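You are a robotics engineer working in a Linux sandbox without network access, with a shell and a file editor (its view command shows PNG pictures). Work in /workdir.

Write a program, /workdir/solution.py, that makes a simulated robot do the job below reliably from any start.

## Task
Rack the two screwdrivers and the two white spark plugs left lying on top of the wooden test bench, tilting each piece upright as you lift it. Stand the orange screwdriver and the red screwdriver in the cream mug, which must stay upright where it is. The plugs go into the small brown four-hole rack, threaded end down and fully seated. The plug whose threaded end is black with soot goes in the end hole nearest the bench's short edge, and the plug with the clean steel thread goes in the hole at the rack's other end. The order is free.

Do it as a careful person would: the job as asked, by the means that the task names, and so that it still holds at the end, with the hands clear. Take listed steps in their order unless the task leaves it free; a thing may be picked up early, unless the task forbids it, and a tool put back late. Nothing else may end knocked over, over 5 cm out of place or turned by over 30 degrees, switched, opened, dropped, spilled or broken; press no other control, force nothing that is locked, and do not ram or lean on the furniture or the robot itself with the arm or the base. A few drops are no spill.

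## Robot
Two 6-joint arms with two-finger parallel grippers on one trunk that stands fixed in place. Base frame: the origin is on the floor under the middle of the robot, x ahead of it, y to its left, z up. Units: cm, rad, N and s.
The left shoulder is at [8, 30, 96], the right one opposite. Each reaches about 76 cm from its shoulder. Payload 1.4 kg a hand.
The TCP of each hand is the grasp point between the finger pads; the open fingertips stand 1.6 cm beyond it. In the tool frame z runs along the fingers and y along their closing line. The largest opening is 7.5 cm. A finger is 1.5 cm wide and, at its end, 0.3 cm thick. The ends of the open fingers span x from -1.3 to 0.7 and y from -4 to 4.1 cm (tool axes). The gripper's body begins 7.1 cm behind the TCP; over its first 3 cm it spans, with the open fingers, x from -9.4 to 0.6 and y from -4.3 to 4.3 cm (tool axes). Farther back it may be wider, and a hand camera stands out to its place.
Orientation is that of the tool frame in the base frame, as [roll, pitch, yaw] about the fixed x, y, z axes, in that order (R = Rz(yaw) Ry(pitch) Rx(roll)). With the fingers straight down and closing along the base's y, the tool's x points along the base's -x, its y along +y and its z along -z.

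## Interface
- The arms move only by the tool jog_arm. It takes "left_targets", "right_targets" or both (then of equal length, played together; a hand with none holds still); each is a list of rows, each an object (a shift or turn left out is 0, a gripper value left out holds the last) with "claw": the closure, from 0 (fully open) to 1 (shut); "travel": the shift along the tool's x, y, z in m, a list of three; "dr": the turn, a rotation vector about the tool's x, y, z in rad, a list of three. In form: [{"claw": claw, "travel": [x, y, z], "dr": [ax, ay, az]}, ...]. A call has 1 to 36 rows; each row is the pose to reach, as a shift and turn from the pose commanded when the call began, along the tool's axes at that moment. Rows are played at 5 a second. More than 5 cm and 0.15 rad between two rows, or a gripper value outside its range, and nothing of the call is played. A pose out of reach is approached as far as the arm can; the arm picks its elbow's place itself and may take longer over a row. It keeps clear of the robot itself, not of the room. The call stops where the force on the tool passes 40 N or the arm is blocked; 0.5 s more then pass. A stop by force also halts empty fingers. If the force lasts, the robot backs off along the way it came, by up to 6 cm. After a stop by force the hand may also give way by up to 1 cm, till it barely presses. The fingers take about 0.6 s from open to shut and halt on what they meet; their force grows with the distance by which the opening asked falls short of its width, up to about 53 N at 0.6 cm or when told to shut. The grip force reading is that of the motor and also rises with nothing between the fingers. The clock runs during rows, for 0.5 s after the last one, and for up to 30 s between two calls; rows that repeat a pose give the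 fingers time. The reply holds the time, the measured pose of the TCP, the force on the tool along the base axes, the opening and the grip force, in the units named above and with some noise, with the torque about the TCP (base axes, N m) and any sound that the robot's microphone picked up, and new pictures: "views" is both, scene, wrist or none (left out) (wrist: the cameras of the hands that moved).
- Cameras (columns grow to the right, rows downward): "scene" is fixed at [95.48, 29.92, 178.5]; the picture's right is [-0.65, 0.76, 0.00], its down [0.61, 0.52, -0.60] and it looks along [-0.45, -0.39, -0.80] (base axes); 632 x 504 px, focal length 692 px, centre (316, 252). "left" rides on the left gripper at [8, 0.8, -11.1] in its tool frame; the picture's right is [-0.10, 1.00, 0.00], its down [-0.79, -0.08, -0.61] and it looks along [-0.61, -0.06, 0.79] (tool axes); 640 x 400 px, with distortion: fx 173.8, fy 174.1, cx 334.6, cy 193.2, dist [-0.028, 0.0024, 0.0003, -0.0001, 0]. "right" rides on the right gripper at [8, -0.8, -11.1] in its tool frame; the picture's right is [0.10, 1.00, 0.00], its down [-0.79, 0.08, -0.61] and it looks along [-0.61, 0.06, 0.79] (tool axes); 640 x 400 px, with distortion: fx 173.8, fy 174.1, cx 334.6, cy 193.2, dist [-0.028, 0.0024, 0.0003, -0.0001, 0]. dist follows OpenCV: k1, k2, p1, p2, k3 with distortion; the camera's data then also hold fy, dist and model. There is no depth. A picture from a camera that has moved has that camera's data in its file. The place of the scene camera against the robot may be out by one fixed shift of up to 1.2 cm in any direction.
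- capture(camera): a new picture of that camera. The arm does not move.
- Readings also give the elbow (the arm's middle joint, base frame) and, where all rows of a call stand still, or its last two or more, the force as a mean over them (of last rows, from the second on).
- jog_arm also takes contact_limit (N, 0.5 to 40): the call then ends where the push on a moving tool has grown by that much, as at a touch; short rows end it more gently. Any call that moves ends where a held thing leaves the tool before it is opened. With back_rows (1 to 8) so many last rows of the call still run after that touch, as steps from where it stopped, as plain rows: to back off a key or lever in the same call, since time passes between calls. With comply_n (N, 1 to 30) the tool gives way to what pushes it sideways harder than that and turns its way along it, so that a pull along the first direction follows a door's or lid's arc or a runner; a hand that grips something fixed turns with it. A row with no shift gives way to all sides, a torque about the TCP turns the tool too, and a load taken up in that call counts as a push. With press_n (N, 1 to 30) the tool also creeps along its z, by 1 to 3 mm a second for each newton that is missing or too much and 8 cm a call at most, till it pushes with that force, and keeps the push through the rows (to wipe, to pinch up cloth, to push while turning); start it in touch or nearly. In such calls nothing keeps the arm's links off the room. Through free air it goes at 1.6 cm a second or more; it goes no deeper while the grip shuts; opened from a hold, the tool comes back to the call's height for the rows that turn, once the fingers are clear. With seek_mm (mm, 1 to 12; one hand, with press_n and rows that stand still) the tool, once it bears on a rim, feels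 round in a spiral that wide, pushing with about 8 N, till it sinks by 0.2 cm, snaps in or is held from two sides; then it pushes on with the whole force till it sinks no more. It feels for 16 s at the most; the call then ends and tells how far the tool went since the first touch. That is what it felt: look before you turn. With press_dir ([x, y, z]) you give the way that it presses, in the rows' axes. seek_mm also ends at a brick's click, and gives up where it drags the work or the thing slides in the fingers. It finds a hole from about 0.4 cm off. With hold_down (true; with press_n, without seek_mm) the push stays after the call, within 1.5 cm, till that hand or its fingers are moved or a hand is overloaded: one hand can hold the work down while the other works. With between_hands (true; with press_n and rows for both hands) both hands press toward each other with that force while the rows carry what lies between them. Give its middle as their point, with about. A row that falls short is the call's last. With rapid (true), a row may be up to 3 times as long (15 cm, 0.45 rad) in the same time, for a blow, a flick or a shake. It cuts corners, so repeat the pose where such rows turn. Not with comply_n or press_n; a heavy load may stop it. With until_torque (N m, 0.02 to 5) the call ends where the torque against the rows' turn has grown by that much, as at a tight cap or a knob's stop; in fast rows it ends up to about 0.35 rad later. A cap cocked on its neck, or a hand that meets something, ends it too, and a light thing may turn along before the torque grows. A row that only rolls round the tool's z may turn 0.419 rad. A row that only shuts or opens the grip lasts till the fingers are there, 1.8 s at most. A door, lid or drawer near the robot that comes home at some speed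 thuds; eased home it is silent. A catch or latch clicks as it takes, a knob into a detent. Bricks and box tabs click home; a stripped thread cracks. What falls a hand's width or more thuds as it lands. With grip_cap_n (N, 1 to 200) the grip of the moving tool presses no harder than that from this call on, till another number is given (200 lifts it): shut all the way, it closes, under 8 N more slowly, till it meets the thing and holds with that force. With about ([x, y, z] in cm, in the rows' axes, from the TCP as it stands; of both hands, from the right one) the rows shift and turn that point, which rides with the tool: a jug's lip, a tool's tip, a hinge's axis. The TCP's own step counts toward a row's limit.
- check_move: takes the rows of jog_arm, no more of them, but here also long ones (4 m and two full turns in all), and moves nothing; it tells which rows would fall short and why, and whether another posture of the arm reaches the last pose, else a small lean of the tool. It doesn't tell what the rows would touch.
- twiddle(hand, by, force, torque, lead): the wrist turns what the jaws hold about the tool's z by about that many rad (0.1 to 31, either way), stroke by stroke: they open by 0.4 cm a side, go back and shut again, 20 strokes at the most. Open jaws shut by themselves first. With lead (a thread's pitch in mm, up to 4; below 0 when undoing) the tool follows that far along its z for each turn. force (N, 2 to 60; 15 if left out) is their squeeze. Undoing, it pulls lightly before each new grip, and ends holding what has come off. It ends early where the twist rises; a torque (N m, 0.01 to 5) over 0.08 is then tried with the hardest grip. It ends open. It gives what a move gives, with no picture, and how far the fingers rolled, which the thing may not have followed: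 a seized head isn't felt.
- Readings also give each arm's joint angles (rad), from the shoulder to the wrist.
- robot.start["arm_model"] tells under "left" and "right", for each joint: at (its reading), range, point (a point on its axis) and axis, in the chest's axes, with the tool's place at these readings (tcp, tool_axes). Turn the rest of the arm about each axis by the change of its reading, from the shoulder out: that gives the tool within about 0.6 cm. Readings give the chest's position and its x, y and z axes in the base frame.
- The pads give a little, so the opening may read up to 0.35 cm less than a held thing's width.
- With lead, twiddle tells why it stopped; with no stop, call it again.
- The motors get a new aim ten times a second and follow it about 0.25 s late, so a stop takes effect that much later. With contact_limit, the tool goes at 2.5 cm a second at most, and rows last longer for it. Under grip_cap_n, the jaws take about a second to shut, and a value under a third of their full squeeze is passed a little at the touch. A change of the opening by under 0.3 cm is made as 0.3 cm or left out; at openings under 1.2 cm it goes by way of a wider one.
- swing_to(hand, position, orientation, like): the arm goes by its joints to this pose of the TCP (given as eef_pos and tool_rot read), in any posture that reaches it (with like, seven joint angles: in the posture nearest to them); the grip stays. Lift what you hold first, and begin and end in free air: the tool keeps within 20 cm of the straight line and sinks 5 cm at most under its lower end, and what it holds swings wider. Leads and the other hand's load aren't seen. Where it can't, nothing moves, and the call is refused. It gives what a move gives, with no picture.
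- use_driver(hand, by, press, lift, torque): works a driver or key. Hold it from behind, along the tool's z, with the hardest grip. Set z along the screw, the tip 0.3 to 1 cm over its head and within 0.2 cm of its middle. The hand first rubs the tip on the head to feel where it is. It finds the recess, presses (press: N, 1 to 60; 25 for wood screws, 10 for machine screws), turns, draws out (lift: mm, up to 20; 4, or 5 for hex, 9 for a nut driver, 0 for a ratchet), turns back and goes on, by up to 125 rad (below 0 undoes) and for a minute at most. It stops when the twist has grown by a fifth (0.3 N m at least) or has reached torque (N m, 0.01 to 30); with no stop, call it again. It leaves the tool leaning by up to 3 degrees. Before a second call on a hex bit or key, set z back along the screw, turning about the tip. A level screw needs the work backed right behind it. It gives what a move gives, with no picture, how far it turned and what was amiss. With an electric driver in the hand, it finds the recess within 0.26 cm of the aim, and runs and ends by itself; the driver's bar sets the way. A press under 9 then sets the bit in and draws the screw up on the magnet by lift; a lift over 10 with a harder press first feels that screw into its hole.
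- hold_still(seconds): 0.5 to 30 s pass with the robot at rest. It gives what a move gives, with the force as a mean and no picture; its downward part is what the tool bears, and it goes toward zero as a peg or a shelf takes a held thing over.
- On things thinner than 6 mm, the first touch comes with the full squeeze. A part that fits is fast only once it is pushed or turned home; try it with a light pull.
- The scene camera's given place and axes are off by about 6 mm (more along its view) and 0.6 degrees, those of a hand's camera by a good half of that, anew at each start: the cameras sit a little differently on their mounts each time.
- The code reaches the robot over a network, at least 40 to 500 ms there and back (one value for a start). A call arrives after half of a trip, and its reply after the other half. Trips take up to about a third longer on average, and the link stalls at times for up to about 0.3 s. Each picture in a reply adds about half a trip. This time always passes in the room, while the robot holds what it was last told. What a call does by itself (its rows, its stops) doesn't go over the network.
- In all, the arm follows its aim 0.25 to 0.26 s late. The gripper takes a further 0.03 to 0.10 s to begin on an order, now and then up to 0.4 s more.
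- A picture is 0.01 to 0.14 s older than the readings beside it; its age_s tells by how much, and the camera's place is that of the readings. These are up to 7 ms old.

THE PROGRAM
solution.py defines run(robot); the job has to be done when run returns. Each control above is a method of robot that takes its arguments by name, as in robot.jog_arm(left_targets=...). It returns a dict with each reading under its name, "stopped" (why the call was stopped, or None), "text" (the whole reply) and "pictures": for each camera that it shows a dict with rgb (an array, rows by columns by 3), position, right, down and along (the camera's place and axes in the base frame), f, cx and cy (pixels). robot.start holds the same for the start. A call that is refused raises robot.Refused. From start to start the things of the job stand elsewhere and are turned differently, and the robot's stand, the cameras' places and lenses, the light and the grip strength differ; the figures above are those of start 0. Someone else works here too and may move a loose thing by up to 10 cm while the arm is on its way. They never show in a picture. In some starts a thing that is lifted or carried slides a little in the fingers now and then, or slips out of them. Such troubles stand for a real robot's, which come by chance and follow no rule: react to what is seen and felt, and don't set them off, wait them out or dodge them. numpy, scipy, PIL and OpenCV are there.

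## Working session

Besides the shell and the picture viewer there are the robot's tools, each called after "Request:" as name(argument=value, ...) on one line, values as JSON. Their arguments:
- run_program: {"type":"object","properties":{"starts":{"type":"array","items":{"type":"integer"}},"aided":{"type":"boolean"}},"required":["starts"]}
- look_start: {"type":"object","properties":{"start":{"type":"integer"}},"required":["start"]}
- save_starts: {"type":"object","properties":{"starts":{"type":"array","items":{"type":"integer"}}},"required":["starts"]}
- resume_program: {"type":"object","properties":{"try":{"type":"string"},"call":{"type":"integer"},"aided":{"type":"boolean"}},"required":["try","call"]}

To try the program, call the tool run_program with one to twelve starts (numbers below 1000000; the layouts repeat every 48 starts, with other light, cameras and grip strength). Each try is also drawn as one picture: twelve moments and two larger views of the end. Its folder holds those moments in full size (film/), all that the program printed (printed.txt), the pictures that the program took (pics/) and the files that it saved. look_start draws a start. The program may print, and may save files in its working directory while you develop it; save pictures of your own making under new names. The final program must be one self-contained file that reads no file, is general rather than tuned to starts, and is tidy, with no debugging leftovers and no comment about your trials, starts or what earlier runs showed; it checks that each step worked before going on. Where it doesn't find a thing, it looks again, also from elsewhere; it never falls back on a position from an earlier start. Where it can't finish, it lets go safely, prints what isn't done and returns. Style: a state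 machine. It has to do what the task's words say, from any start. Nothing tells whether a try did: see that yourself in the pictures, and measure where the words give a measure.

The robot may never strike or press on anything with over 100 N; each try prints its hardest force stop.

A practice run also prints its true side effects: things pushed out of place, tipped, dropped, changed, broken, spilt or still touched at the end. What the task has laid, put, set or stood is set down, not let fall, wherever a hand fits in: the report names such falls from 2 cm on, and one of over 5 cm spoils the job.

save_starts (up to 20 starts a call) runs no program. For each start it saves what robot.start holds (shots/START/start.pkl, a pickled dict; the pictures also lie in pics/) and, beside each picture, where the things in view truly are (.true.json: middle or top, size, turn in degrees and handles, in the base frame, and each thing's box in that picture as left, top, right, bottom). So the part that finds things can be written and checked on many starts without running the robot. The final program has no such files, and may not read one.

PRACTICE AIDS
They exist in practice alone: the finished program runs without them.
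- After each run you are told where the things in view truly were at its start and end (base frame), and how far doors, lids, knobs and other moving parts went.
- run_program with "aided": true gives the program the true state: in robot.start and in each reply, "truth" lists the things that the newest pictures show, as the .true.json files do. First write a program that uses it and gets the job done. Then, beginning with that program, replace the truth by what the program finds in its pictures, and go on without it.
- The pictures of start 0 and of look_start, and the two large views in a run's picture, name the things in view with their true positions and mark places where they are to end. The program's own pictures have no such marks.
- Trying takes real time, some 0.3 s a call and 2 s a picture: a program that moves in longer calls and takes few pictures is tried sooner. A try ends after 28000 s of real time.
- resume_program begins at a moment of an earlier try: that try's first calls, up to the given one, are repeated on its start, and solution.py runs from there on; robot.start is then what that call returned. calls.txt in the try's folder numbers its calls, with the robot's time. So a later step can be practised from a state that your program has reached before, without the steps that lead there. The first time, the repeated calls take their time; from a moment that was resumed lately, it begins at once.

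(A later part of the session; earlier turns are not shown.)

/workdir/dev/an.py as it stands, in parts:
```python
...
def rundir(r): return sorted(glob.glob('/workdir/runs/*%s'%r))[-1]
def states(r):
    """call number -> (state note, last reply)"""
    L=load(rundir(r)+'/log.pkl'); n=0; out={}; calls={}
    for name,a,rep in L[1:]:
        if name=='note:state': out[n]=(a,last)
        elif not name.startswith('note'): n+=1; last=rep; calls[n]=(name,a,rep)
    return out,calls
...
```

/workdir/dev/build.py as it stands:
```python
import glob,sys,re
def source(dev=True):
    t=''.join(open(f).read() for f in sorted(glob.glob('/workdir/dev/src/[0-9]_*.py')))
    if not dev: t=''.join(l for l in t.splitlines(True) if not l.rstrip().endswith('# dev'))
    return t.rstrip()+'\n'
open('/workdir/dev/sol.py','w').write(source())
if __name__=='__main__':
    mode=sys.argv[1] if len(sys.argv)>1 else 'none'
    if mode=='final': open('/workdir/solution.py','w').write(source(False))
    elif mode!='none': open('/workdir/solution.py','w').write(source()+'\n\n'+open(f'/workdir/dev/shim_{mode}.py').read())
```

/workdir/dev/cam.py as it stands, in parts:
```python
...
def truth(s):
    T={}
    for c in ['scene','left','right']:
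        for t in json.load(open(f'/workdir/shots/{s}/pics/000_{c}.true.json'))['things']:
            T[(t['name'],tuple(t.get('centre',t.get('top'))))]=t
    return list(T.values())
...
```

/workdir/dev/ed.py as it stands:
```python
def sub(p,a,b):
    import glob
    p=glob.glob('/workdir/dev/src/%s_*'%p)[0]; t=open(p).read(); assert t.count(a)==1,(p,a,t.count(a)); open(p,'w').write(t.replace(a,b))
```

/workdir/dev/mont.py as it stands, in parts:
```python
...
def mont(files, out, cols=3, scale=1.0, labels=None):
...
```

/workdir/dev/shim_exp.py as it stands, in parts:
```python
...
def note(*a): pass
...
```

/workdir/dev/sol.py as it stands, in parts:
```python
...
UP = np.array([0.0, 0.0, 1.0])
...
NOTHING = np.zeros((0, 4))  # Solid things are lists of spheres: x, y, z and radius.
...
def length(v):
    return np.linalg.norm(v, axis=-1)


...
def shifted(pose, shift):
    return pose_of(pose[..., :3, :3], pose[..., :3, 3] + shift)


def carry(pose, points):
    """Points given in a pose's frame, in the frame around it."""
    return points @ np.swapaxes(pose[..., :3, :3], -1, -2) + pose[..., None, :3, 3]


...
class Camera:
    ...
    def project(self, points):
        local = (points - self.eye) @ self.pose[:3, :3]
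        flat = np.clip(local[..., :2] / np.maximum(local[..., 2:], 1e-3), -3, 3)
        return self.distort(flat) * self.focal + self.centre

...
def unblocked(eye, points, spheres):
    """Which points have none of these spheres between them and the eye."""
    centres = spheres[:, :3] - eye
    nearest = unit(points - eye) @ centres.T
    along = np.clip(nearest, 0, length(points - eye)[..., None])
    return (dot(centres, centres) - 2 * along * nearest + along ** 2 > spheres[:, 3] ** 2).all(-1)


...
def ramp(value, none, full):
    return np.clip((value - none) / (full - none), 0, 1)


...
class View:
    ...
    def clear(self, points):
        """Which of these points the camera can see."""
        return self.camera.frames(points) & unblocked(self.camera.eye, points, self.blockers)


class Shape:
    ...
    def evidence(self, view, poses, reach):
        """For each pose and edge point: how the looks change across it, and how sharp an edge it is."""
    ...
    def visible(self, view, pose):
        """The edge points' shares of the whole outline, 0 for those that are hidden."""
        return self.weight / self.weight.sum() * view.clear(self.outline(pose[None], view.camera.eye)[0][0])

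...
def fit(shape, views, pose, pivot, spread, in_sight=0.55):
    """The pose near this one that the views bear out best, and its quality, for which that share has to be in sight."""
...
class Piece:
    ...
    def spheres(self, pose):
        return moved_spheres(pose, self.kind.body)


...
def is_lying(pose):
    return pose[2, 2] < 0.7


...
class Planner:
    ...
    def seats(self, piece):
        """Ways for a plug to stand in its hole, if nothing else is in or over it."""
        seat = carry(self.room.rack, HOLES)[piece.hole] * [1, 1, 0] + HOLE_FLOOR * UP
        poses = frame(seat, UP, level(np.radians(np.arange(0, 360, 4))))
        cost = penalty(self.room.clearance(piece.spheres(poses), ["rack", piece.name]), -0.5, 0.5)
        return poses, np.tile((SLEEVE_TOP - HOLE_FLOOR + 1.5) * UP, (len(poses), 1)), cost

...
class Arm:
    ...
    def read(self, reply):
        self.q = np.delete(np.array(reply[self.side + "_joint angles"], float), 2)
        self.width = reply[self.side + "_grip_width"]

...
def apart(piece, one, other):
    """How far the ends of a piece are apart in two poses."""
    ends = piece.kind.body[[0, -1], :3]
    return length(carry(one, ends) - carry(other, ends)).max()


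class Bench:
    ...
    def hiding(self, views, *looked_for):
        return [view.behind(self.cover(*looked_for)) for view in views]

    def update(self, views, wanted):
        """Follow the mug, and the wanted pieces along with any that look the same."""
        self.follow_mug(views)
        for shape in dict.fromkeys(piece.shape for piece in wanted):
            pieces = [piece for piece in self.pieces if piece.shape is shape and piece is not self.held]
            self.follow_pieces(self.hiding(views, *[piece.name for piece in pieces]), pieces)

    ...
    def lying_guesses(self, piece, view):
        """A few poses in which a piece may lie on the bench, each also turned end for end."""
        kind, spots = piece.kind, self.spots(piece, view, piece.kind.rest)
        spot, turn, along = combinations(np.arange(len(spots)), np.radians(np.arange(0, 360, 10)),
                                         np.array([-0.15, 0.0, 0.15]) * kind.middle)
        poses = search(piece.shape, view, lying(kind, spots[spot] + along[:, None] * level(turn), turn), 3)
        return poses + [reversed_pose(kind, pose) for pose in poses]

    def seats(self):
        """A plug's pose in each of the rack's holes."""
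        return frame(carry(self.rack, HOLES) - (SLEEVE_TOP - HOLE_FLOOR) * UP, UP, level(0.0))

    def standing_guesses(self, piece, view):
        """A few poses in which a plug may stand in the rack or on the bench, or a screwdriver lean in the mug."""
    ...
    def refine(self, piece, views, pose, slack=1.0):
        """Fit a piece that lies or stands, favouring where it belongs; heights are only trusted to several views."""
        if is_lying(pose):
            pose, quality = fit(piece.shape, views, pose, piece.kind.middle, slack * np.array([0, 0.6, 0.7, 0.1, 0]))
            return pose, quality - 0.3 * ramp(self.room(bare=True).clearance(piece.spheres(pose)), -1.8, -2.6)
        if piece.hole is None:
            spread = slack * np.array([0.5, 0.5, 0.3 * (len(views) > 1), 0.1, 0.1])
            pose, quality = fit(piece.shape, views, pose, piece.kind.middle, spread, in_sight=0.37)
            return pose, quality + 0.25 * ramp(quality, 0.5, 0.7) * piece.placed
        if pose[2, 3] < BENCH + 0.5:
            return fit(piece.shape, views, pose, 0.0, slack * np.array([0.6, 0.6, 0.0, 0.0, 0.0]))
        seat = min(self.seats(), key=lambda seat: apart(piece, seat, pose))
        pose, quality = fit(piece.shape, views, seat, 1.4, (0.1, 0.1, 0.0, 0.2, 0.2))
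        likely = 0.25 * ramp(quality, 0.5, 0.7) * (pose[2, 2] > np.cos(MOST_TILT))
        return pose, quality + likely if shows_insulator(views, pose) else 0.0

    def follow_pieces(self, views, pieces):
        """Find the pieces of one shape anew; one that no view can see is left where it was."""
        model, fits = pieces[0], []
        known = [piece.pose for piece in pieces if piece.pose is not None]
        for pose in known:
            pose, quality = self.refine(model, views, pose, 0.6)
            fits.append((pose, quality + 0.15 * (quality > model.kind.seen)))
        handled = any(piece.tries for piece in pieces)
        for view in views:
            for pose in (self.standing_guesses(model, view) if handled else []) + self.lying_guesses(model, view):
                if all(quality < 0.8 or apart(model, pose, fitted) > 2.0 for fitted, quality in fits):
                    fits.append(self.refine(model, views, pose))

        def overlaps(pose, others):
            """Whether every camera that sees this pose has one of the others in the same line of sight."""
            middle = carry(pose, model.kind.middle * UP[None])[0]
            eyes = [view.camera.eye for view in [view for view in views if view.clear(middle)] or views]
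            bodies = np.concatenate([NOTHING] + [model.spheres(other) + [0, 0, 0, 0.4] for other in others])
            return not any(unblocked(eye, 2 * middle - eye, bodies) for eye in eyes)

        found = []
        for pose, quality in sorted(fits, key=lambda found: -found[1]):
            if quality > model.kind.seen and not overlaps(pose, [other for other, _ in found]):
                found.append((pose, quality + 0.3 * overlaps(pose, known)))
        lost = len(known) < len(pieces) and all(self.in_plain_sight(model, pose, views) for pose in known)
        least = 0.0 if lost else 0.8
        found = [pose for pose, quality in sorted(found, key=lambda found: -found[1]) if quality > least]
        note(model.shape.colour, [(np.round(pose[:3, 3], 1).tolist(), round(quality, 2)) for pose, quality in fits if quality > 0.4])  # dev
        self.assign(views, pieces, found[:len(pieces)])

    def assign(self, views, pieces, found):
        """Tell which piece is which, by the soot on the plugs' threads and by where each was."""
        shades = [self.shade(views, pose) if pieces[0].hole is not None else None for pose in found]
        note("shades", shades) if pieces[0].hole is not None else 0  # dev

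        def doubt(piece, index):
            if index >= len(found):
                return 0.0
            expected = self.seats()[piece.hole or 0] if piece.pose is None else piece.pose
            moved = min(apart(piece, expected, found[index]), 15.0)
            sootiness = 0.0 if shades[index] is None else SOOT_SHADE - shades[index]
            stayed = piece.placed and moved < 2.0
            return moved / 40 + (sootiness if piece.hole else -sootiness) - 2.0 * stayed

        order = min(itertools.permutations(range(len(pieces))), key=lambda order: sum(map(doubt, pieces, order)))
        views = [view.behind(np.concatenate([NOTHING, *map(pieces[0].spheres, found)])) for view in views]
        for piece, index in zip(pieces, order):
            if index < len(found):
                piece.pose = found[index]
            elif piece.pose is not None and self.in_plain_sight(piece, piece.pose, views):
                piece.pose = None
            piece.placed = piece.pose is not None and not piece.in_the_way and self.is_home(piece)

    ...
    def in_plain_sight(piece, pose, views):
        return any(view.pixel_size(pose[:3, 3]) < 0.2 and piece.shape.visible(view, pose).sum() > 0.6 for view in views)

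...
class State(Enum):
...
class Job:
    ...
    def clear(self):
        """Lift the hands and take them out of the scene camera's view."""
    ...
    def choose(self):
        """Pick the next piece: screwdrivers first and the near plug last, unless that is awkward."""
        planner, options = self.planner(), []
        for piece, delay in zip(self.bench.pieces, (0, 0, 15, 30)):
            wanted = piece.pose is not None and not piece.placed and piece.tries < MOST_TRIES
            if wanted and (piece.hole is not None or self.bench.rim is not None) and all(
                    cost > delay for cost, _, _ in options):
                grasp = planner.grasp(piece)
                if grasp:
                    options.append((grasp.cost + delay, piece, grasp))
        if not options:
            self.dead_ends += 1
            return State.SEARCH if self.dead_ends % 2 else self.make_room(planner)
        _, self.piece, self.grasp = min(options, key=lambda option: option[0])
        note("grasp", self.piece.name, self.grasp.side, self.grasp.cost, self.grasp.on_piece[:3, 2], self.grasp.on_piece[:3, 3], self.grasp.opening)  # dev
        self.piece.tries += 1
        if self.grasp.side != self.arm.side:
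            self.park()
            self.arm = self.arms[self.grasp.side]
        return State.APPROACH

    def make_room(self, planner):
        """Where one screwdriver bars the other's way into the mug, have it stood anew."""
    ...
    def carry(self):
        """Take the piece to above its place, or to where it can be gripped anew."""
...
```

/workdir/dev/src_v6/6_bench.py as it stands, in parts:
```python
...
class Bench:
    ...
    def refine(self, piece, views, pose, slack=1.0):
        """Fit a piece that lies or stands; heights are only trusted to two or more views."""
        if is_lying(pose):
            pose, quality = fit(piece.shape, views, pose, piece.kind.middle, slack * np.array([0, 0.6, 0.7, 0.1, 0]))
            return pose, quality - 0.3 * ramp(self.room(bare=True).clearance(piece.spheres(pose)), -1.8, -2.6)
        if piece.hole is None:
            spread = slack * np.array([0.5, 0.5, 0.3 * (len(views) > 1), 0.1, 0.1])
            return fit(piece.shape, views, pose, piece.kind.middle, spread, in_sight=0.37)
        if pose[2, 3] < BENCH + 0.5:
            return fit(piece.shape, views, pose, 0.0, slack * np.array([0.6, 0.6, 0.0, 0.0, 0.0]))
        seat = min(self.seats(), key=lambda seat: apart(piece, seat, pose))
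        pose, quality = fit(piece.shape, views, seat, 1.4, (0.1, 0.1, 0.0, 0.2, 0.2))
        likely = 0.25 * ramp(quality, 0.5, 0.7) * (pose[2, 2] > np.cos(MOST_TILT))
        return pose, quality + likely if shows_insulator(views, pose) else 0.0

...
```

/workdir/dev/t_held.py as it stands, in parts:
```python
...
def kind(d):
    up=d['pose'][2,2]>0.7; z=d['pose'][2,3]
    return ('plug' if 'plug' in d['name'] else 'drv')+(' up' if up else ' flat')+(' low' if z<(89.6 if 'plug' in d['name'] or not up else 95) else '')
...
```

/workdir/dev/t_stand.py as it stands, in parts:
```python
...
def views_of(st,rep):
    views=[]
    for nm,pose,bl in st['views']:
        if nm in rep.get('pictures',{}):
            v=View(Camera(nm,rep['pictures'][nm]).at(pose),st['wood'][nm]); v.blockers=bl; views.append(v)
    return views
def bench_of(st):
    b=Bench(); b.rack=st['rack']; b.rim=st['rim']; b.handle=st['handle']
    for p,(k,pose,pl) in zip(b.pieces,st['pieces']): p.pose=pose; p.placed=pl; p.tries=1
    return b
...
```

View /workdir/dev/m1.png

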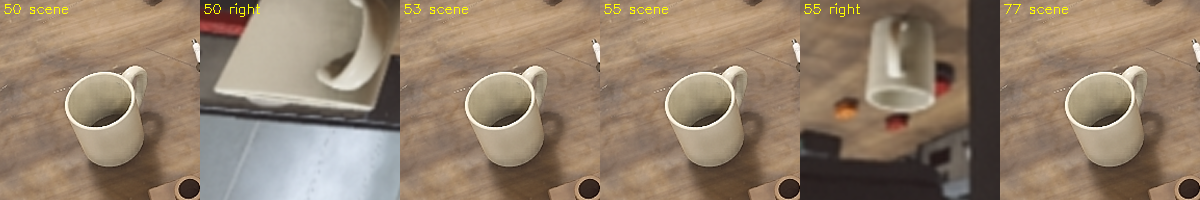

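```bash
cd /workdir/dev; python - <<'E'
from t_stand import *
S,C=states('021_start78')
st,rep=S[77]; v=views_of(st,rep)[0]; b=bench_of(S[107][0]); p=b.pieces[1]
c=v.camera; mid=carry(p.pose,np.array([[0,0,8.]]))[0]; px=c.project(mid); half=12*c.focal[0]/length(mid-c.eye)
U,V=np.meshgrid(np.linspace(-half,half,300),np.linspace(-half,half,300)); M=(np.dstack([U,V])+px).astype(np.float32)
ims=[cv2.remap(np.ascontiguousarray(i.astype(np.uint8)),M,None,cv2.INTER_LINEAR) for i in (c.rgb[...,::-1],255*v.looks[...,[0,0,0]],255*v.looks[...,[3,3,3]])]
mont(ims,'m1.png',3,1.0,['rgb','red','metal'])
pose,q=b.refine(p,[v],p.pose); seen=p.shape.visible(v,pose)
a=p.shape.evidence(v,pose[None],0.3)[0][0]; e=p.shape.evidence(v,pose[None],0.0)[1][0]
print(q,seen.sum(),p.shape.in_part@(seen*a)/(p.shape.in_part@seen),p.shape.in_part@(seen*e)/(p.shape.in_part@seen))
# distribution of scene-only qualities for true lying screwdrivers, and for the emptied places
T=[];F=[]
for r in sorted(glob.glob('../runs/02[01]_*')+glob.glob('../runs/01[67]_*')):
    S,C=states(os.path.basename(r)); ks=[k for k in S if len(S[k][0]['views'])==1]
    b0=bench_of(S[ks[0]][0]); b1=bench_of(S[ks[-1]][0]); v0=views_of(*S[ks[0]]); v1=views_of(*S[ks[-1]])
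    for p in b0.pieces:
        if p.pose is not None:
            T.append((p.hole is None,b0.refine(p,b0.hiding(v0,p.name),p.pose,0.6)[1])); F.append((p.hole is None,b1.refine(p,b1.hiding(v1,p.name),p.pose,0.6)[1]))
for k in (True,False):
    print('screwdriver' if k else 'plug','true',np.sort([q for a,q in T if a==k])[:10],'emptied',np.sort([q for a,q in F if a==k])[-8:])
E
```

```text
0.6393398664377611 0.9999999999999998 [-0.34  0.48] [1.74 1.  ]
screwdriver true [0.66 0.72 0.75 0.77 0.82 0.82 0.83 0.85 0.85 0.89] emptied [0.18 0.18 0.18 0.18 0.18 0.19 0.2  0.24]
plug true [0.94 0.97 1.01 1.01 1.02 1.04 1.06 1.1  1.1  1.11] emptied [0.13 0.13 0.14 0.14 0.14 0.14 0.25 1.11]
```

View /workdir/dev/m1.png

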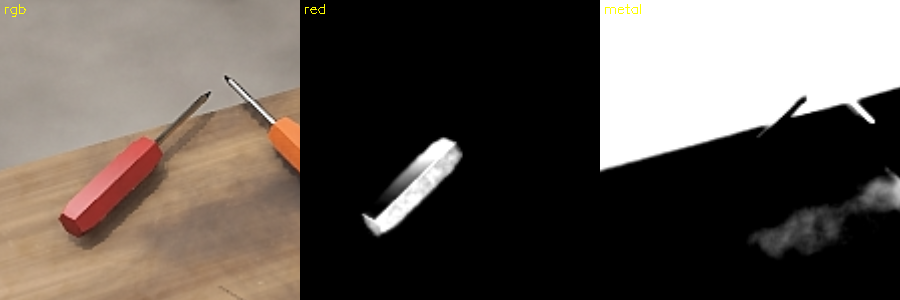

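```bash
cd /workdir/dev; cp -r src src_v7; cp sol.py sol_v7.py; python - <<'E'
from ed import sub
import glob
sub('6','''            pose, quality = fit(piece.shape, views, pose, piece.kind.middle, spread, in_sight=0.37)
            return pose, quality + 0.25 * ramp(quality, 0.5, 0.7) * piece.placed
''','''            return fit(piece.shape, views, pose, piece.kind.middle, spread, in_sight=0.37)
''')
sub('6','''        """Fit a piece that lies or stands, favouring where it belongs; heights are only trusted to several views."""
''','''        """Fit a piece that lies or stands; heights are only trusted to two or more views."""
''')
p=glob.glob('src/6_*')[0]; t=open(p).read()
a=t.index('    def follow_pieces'); b=t.index('    def assign')
t=t[:a]+'''    def sightings(self, views, pieces, known):
        """Fitted poses and their qualities: at the known places, and wherever else a view suggests one."""
        model, fits = pieces[0], []
        for pose in known:
            pose, quality = self.refine(model, views, pose, 0.6)
            fits.append((pose, quality + 0.15 * (quality > 0.5)))
        handled = any(piece.tries for piece in pieces)
        for view in views:
            for pose in (self.standing_guesses(model, view) if handled else []) + self.lying_guesses(model, view):
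                if all(quality < 0.8 or apart(model, pose, fitted) > 2.0 for fitted, quality in fits):
                    fits.append(self.refine(model, views, pose))
        note(model.shape.colour, [(np.round(pose[:3, 3], 1).tolist(), round(quality, 2)) for pose, quality in fits if quality > 0.4])  # dev
        return [(pose, quality) for pose, quality in fits if quality > model.kind.seen]

    def follow_pieces(self, views, pieces):
        """Find the pieces of one shape anew; one that no view can see is left where it was."""
        model, known = pieces[0], [piece.pose for piece in pieces if piece.pose is not None]

        def overlaps(pose, others):
            """Whether every camera that shows this pose has one of the others in the same line of sight."""
            middle = carry(pose, model.kind.middle * UP[None])[0]
            showing = [view for view in views if model.shape.visible(view, pose).sum() > 0.25] or views
            bodies = np.concatenate([NOTHING] + [model.spheres(other) + [0, 0, 0, 0.4] for other in others])
            return not any(unblocked(view.camera.eye, 2 * middle - view.camera.eye, bodies) for view in showing)

        def belief(sighting):
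            """A screwdriver that was let go in the mug is likelier to stand there than to lie behind it."""
            return sighting[1] + 0.25 * (model.hole is None and model.placed and not is_lying(sighting[0]))

        distinct = []
        for pose, quality in sorted(self.sightings(views, pieces, known), key=belief, reverse=True):
            if not overlaps(pose, [other for other, _ in distinct]):
                distinct = [(other, rating) for other, rating in distinct if quality < 0.9 or not overlaps(other, [pose])]
                distinct.append((pose, quality))
        lost = len(known) < len(pieces) and all(self.in_plain_sight(model, pose, views) for pose in known)
        found = [(pose, quality + 0.5 * ramp(quality, 0.75, 1.0) * overlaps(pose, known)) for pose, quality in distinct
                 if lost or quality > 0.8 or overlaps(pose, known)]
        self.assign(views, pieces, [pose for pose, _ in sorted(found, key=lambda found: -found[1])[:len(pieces)]])

'''+t[b:]
t=t.replace('''                distinct = [(other, rating) for other, rating in distinct if quality < 0.9 or not overlaps(other, [pose])]
''','''                distinct = [other for other in distinct if quality < 0.9 or not overlaps(other[0], [pose])]
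''').replace('''            showing = [view for view in views if model.shape.visible(view, pose).sum() > 0.25] or views
''','''            eyes = [view.camera.eye for view in [view for view in views if view.clear(middle)] or views]
''').replace('''            return not any(unblocked(view.camera.eye, 2 * middle - view.camera.eye, bodies) for view in showing)
''','''            return not any(unblocked(eye, 2 * middle - eye, bodies) for eye in eyes)
''').replace('Whether every camera that shows this pose','Whether every camera that sees this pose')
open(p,'w').write(t)
sub('7','''            return State.SEARCH if self.dead_ends % 2 else self.make_room(planner)
''','''            return {1: State.LOOK, 2: State.SEARCH}.get(self.dead_ends) or self.make_room(planner)
        self.dead_ends = 0
''')
E
python build.py dev; cat > t_reg.py <<'E'
"""Re-run the tracker on every logged look, from the belief just before, and compare with the truth."""
from t_stand import *
import re
def err(k,p,T):
    if p is None: return 'None'
    c=carry(p,np.array([[0,0,4.1 if 'plug' in k else 8.5]]))[0]
    t=[t for t in T if 'centre' in t and ({'cle':'spare','soo':'fouled'}.get(k[:3],'screwdriver')) in t['name']]
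    if len(t)!=(1 if 'plug' in k else 2): return None
    d=min(length(np.array(x['centre'])-c) for x in t)
    return 'err%.0f'%d if d>(2.3 if 'plug' in k else 3.2) else None
for r in sys.argv[1:]:
    r=os.path.basename(r); S,C=states(r); prev=None; out=[]; cnt=0
    cur={}; state=None
    for l in open(rundir(r)+'/notes.txt'):
        m=re.match(r'(\d+) STATE (\w+) (\w+)',l)
        if m: state=(m.group(2),m.group(3))
        m=re.match(r'(\d+) cpu',l)
        if m: cur[int(m.group(1))]=state
    for n,(st,rep) in S.items():
        s,who=cur[n]; T=rep.get('truth',[])
        if prev is not None and not st['held'] and s in('approach','look','search','release'):
            b=bench_of(st if s=='release' or prev['held'] else prev); views=views_of(st,rep)
            ok=all(err(p.name,p.pose,prevT) in (None,'None') for p in b.pieces) or s=='release'
            if ok:
                want=[p for p in b.pieces if s in('look','search') or p.name.startswith(who)]
                b.update(views,want); cnt+=1
                for p,(k,old,pl) in zip(b.pieces,st['pieces']):
                    e=err(k,p.pose,T); e0=err(k,old,T)
                    if e or e0 or pl!=p.placed: out.append('%d %s %s new:%s/%d old:%s/%d'%(n,s,k[:3],e,p.placed,e0,pl))
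        prev=st; prevT=T
    print(r,cnt,'; '.join(out),flush=True)
E
R=($(ls -d ../runs/021_* ../runs/020_* ../runs/017_*)); (OMP_NUM_THREADS=1 python t_reg.py ${R[@]:0:17} > o1.txt 2>&1 &  OMP_NUM_THREADS=1 python t_reg.py ${R[@]:17} > o2.txt 2>&1; wait); cat o1.txt o2.txt | cut -c1-400
```

```text
Still running in the background as job /tmp/bash_jobs.1000/27b232b37171 (pid 9173).
```

```bash
cd /workdir/dev; cat o1.txt o2.txt | cut -c1-420
```

```text
017_start48 17 
017_start49 36 
017_start50 29 
017_start51 39 
017_start52 29 
017_start53 33 
017_start55 34 196 look red new:None/1 old:err16/0; 232 look red new:None/1 old:err16/0
017_start56 38 
017_start57 33 
017_start58 29 
020_start119 17 
020_start134 25 
020_start61 34 
020_start62 31 
020_start63 34 
020_start64 31 
020_start65 8 49 release red new:err13/0 old:err14/0; 91 release red new:err13/0 old:err13/0; 119 release red new:err12/0 old:err12/0; 149 release red new:err12/0 old:err12/0; 184 release red new:err12/0 old:err12/0
020_start66 29 
020_start67 33 
020_start68 25 
020_start71 30 150 release cle new:err30/0 old:err30/0; 150 release soo new:err14/0 old:err14/0
020_start86 25 
021_start69 25 
021_start70 21 
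021_start72 26 172 approach soo new:None/0 old:err35/0; 180 approach soo new:None/0 old:err35/0
021_start73 21 
021_start74 19 107 release soo new:err35/0 old:None/0
021_start75 25 
021_start76 25 
021_start77 25 
021_start78 43 53 look red new:None/0 old:None/0; 58 look red new:None/0 old:None/0; 60 search red new:None/0 old:None/0; 65 look red new:None/0 old:None/0; 70 look red new:None/0 old:None/0; 72 search red new:None/0 old:None/0; 77 look red new:None/0 old:None/0; 80 approach red new:None/0 old:None/0; 82 approach red new:None/0 old:None/0; 98 release red new:None/0 old:None/0
021_start79 17 
021_start80 25 
021_start81 29 
```

```bash
cd /workdir/dev; python - <<'E'
from t_stand import *
import sol
def show(b,idx): return [(b.pieces[i].name[:3],None if b.pieces[i].pose is None else b.pieces[i].pose[:3,3],b.pieces[i].placed) for i in idx]
S,C=states('021_start72')
for a,n in ((169,172),(177,180)):
    b=bench_of(S[a][0]); b.update(views_of(*S[n]),b.pieces[2:]); print(72,n,show(b,(2,3)))
S,C=states('021_start78'); b=bench_of(S[50][0])
for n in (53,58,77): b.update(views_of(*S[n]),b.pieces[:2]); print(78,n,show(b,(0,1)))
S,C=states('020_start71')
b=bench_of(S[142][0]); b.pieces[3].pose=b.seats()[0]; b.pieces[3].placed=True
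for n in (150,153): b.update(views_of(*S[n]),b.pieces[2:]); print(71,n,show(b,(2,3)))
S,C=states('020_start65'); ks=[k for k in S if k<49]
b=bench_of(S[ks[-1]][0]); p=b.pieces[1]; p.pose=shifted(p.pose,np.array([70.8,-15.3,87.2])-p.pose[:3,3]); p.placed=True
for n in (49,52,66,94,192): b.update(views_of(*S[n]),b.pieces[:2]); print(65,n,show(b,(1,)))
sol.note=lambda *a: print('   ',*a) if a[0] in (2,'shades') else None
S,C=states('021_start74'); b=bench_of(S[107][0]); print(show(b,(2,3)))
V=views_of(*S[107]); b.update(V,b.pieces[2:]); print(74,show(b,(2,3)))
E
grep -E "^107 (2|shades)" ../runs/021_start74/notes.txt
```

```text
72 172 [('cle', array([65.16, 12.15, 87.2 ]), True), ('soo', array([45.59,  0.13, 87.04]), False)]
72 180 [('cle', array([65.13, 12.1 , 87.2 ]), True), ('soo', array([45.56,  0.15, 87.04]), False)]
78 53 [('ora', array([ 48.81, -26.51,  87.3 ]), False), ('red', array([ 51.63, -25.42,  87.3 ]), False)]
78 58 [('ora', array([ 49.05, -26.46,  87.3 ]), False), ('red', array([ 51.64, -25.42,  87.3 ]), False)]
78 77 [('ora', array([ 49.09, -26.45,  87.3 ]), False), ('red', array([ 51.64, -25.42,  87.3 ]), False)]
71 150 [('cle', array([63.23,  7.15, 87.2 ]), True), ('soo', None, False)]
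71 153 [('cle', array([63.26,  7.19, 87.2 ]), True), ('soo', array([48.31,  7.12, 87.2 ]), True)]
65 49 [('red', array([ 71.03, -14.68,  87.2 ]), True)]
65 52 [('red', array([ 70.78, -14.71,  87.28]), True)]
65 66 [('red', array([ 70.59, -15.22,  87.27]), True)]
65 94 [('red', array([ 70.18, -15.15,  87.44]), True)]
65 192 [('red', array([ 70.35, -15.04,  87.4 ]), True)]
[('cle', array([64.17, -3.58, 87.2 ]), True), ('soo', array([ 44.55, -15.38,  87.04]), False)]
    2 [([64.2, -3.6, 87.2], 1.16), ([44.6, -15.4, 87.0], 0.77), ([36.6, 16.1, 87.0], 0.73), ([44.8, 15.9, 87.0], 0.67), ([44.9, 16.0, 87.0], 0.67), ([57.1, -11.3, 87.0], 0.47), ([36.5, 16.4, 87.0], 0.82)]
    shades [None, -0.4039448]
74 [('cle', array([64.17, -3.58, 87.2 ]), True), ('soo', array([36.52, 16.4 , 87.04]), False)]
107 2 [[[64.20 -3.60 87.20] 1.16] [[44.60 -15.40 87.00] 0.74] [[36.60 16.10 87.00] 0.73] [[44.80 15.90 87.00] 0.67] [[44.90 16.00 87.00] 0.67] [[57.10 -11.30 87.00] 0.47] [[36.50 16.40 87.00] 0.82]]
107 shades [None None]
```

```bash
cd /workdir/dev; python - <<'E'
from ed import sub
sub('6','''        found = [(pose, quality + 0.5 * ramp(quality, 0.75, 1.0) * overlaps(pose, known)) for pose, quality in distinct
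                 if lost or quality > 0.8 or overlaps(pose, known)]
''','''        found = [(pose, quality + (0.15 + 0.35 * ramp(quality, 0.75, 1.0)) * overlaps(pose, known))
                 for pose, quality in distinct if lost or quality > 0.8 or overlaps(pose, known)]
''')
E
python build.py dev; python - <<'E'
import os,sys; sys.path.insert(0,'/workdir/dev')
from t_stand import *
S,C=states('021_start74'); b=bench_of(S[107][0]); b.update(views_of(*S[107]),b.pieces[2:]); print(b.pieces[3].pose[:3,3])
E
```

```text
[ 44.6  -15.37  87.04]
```

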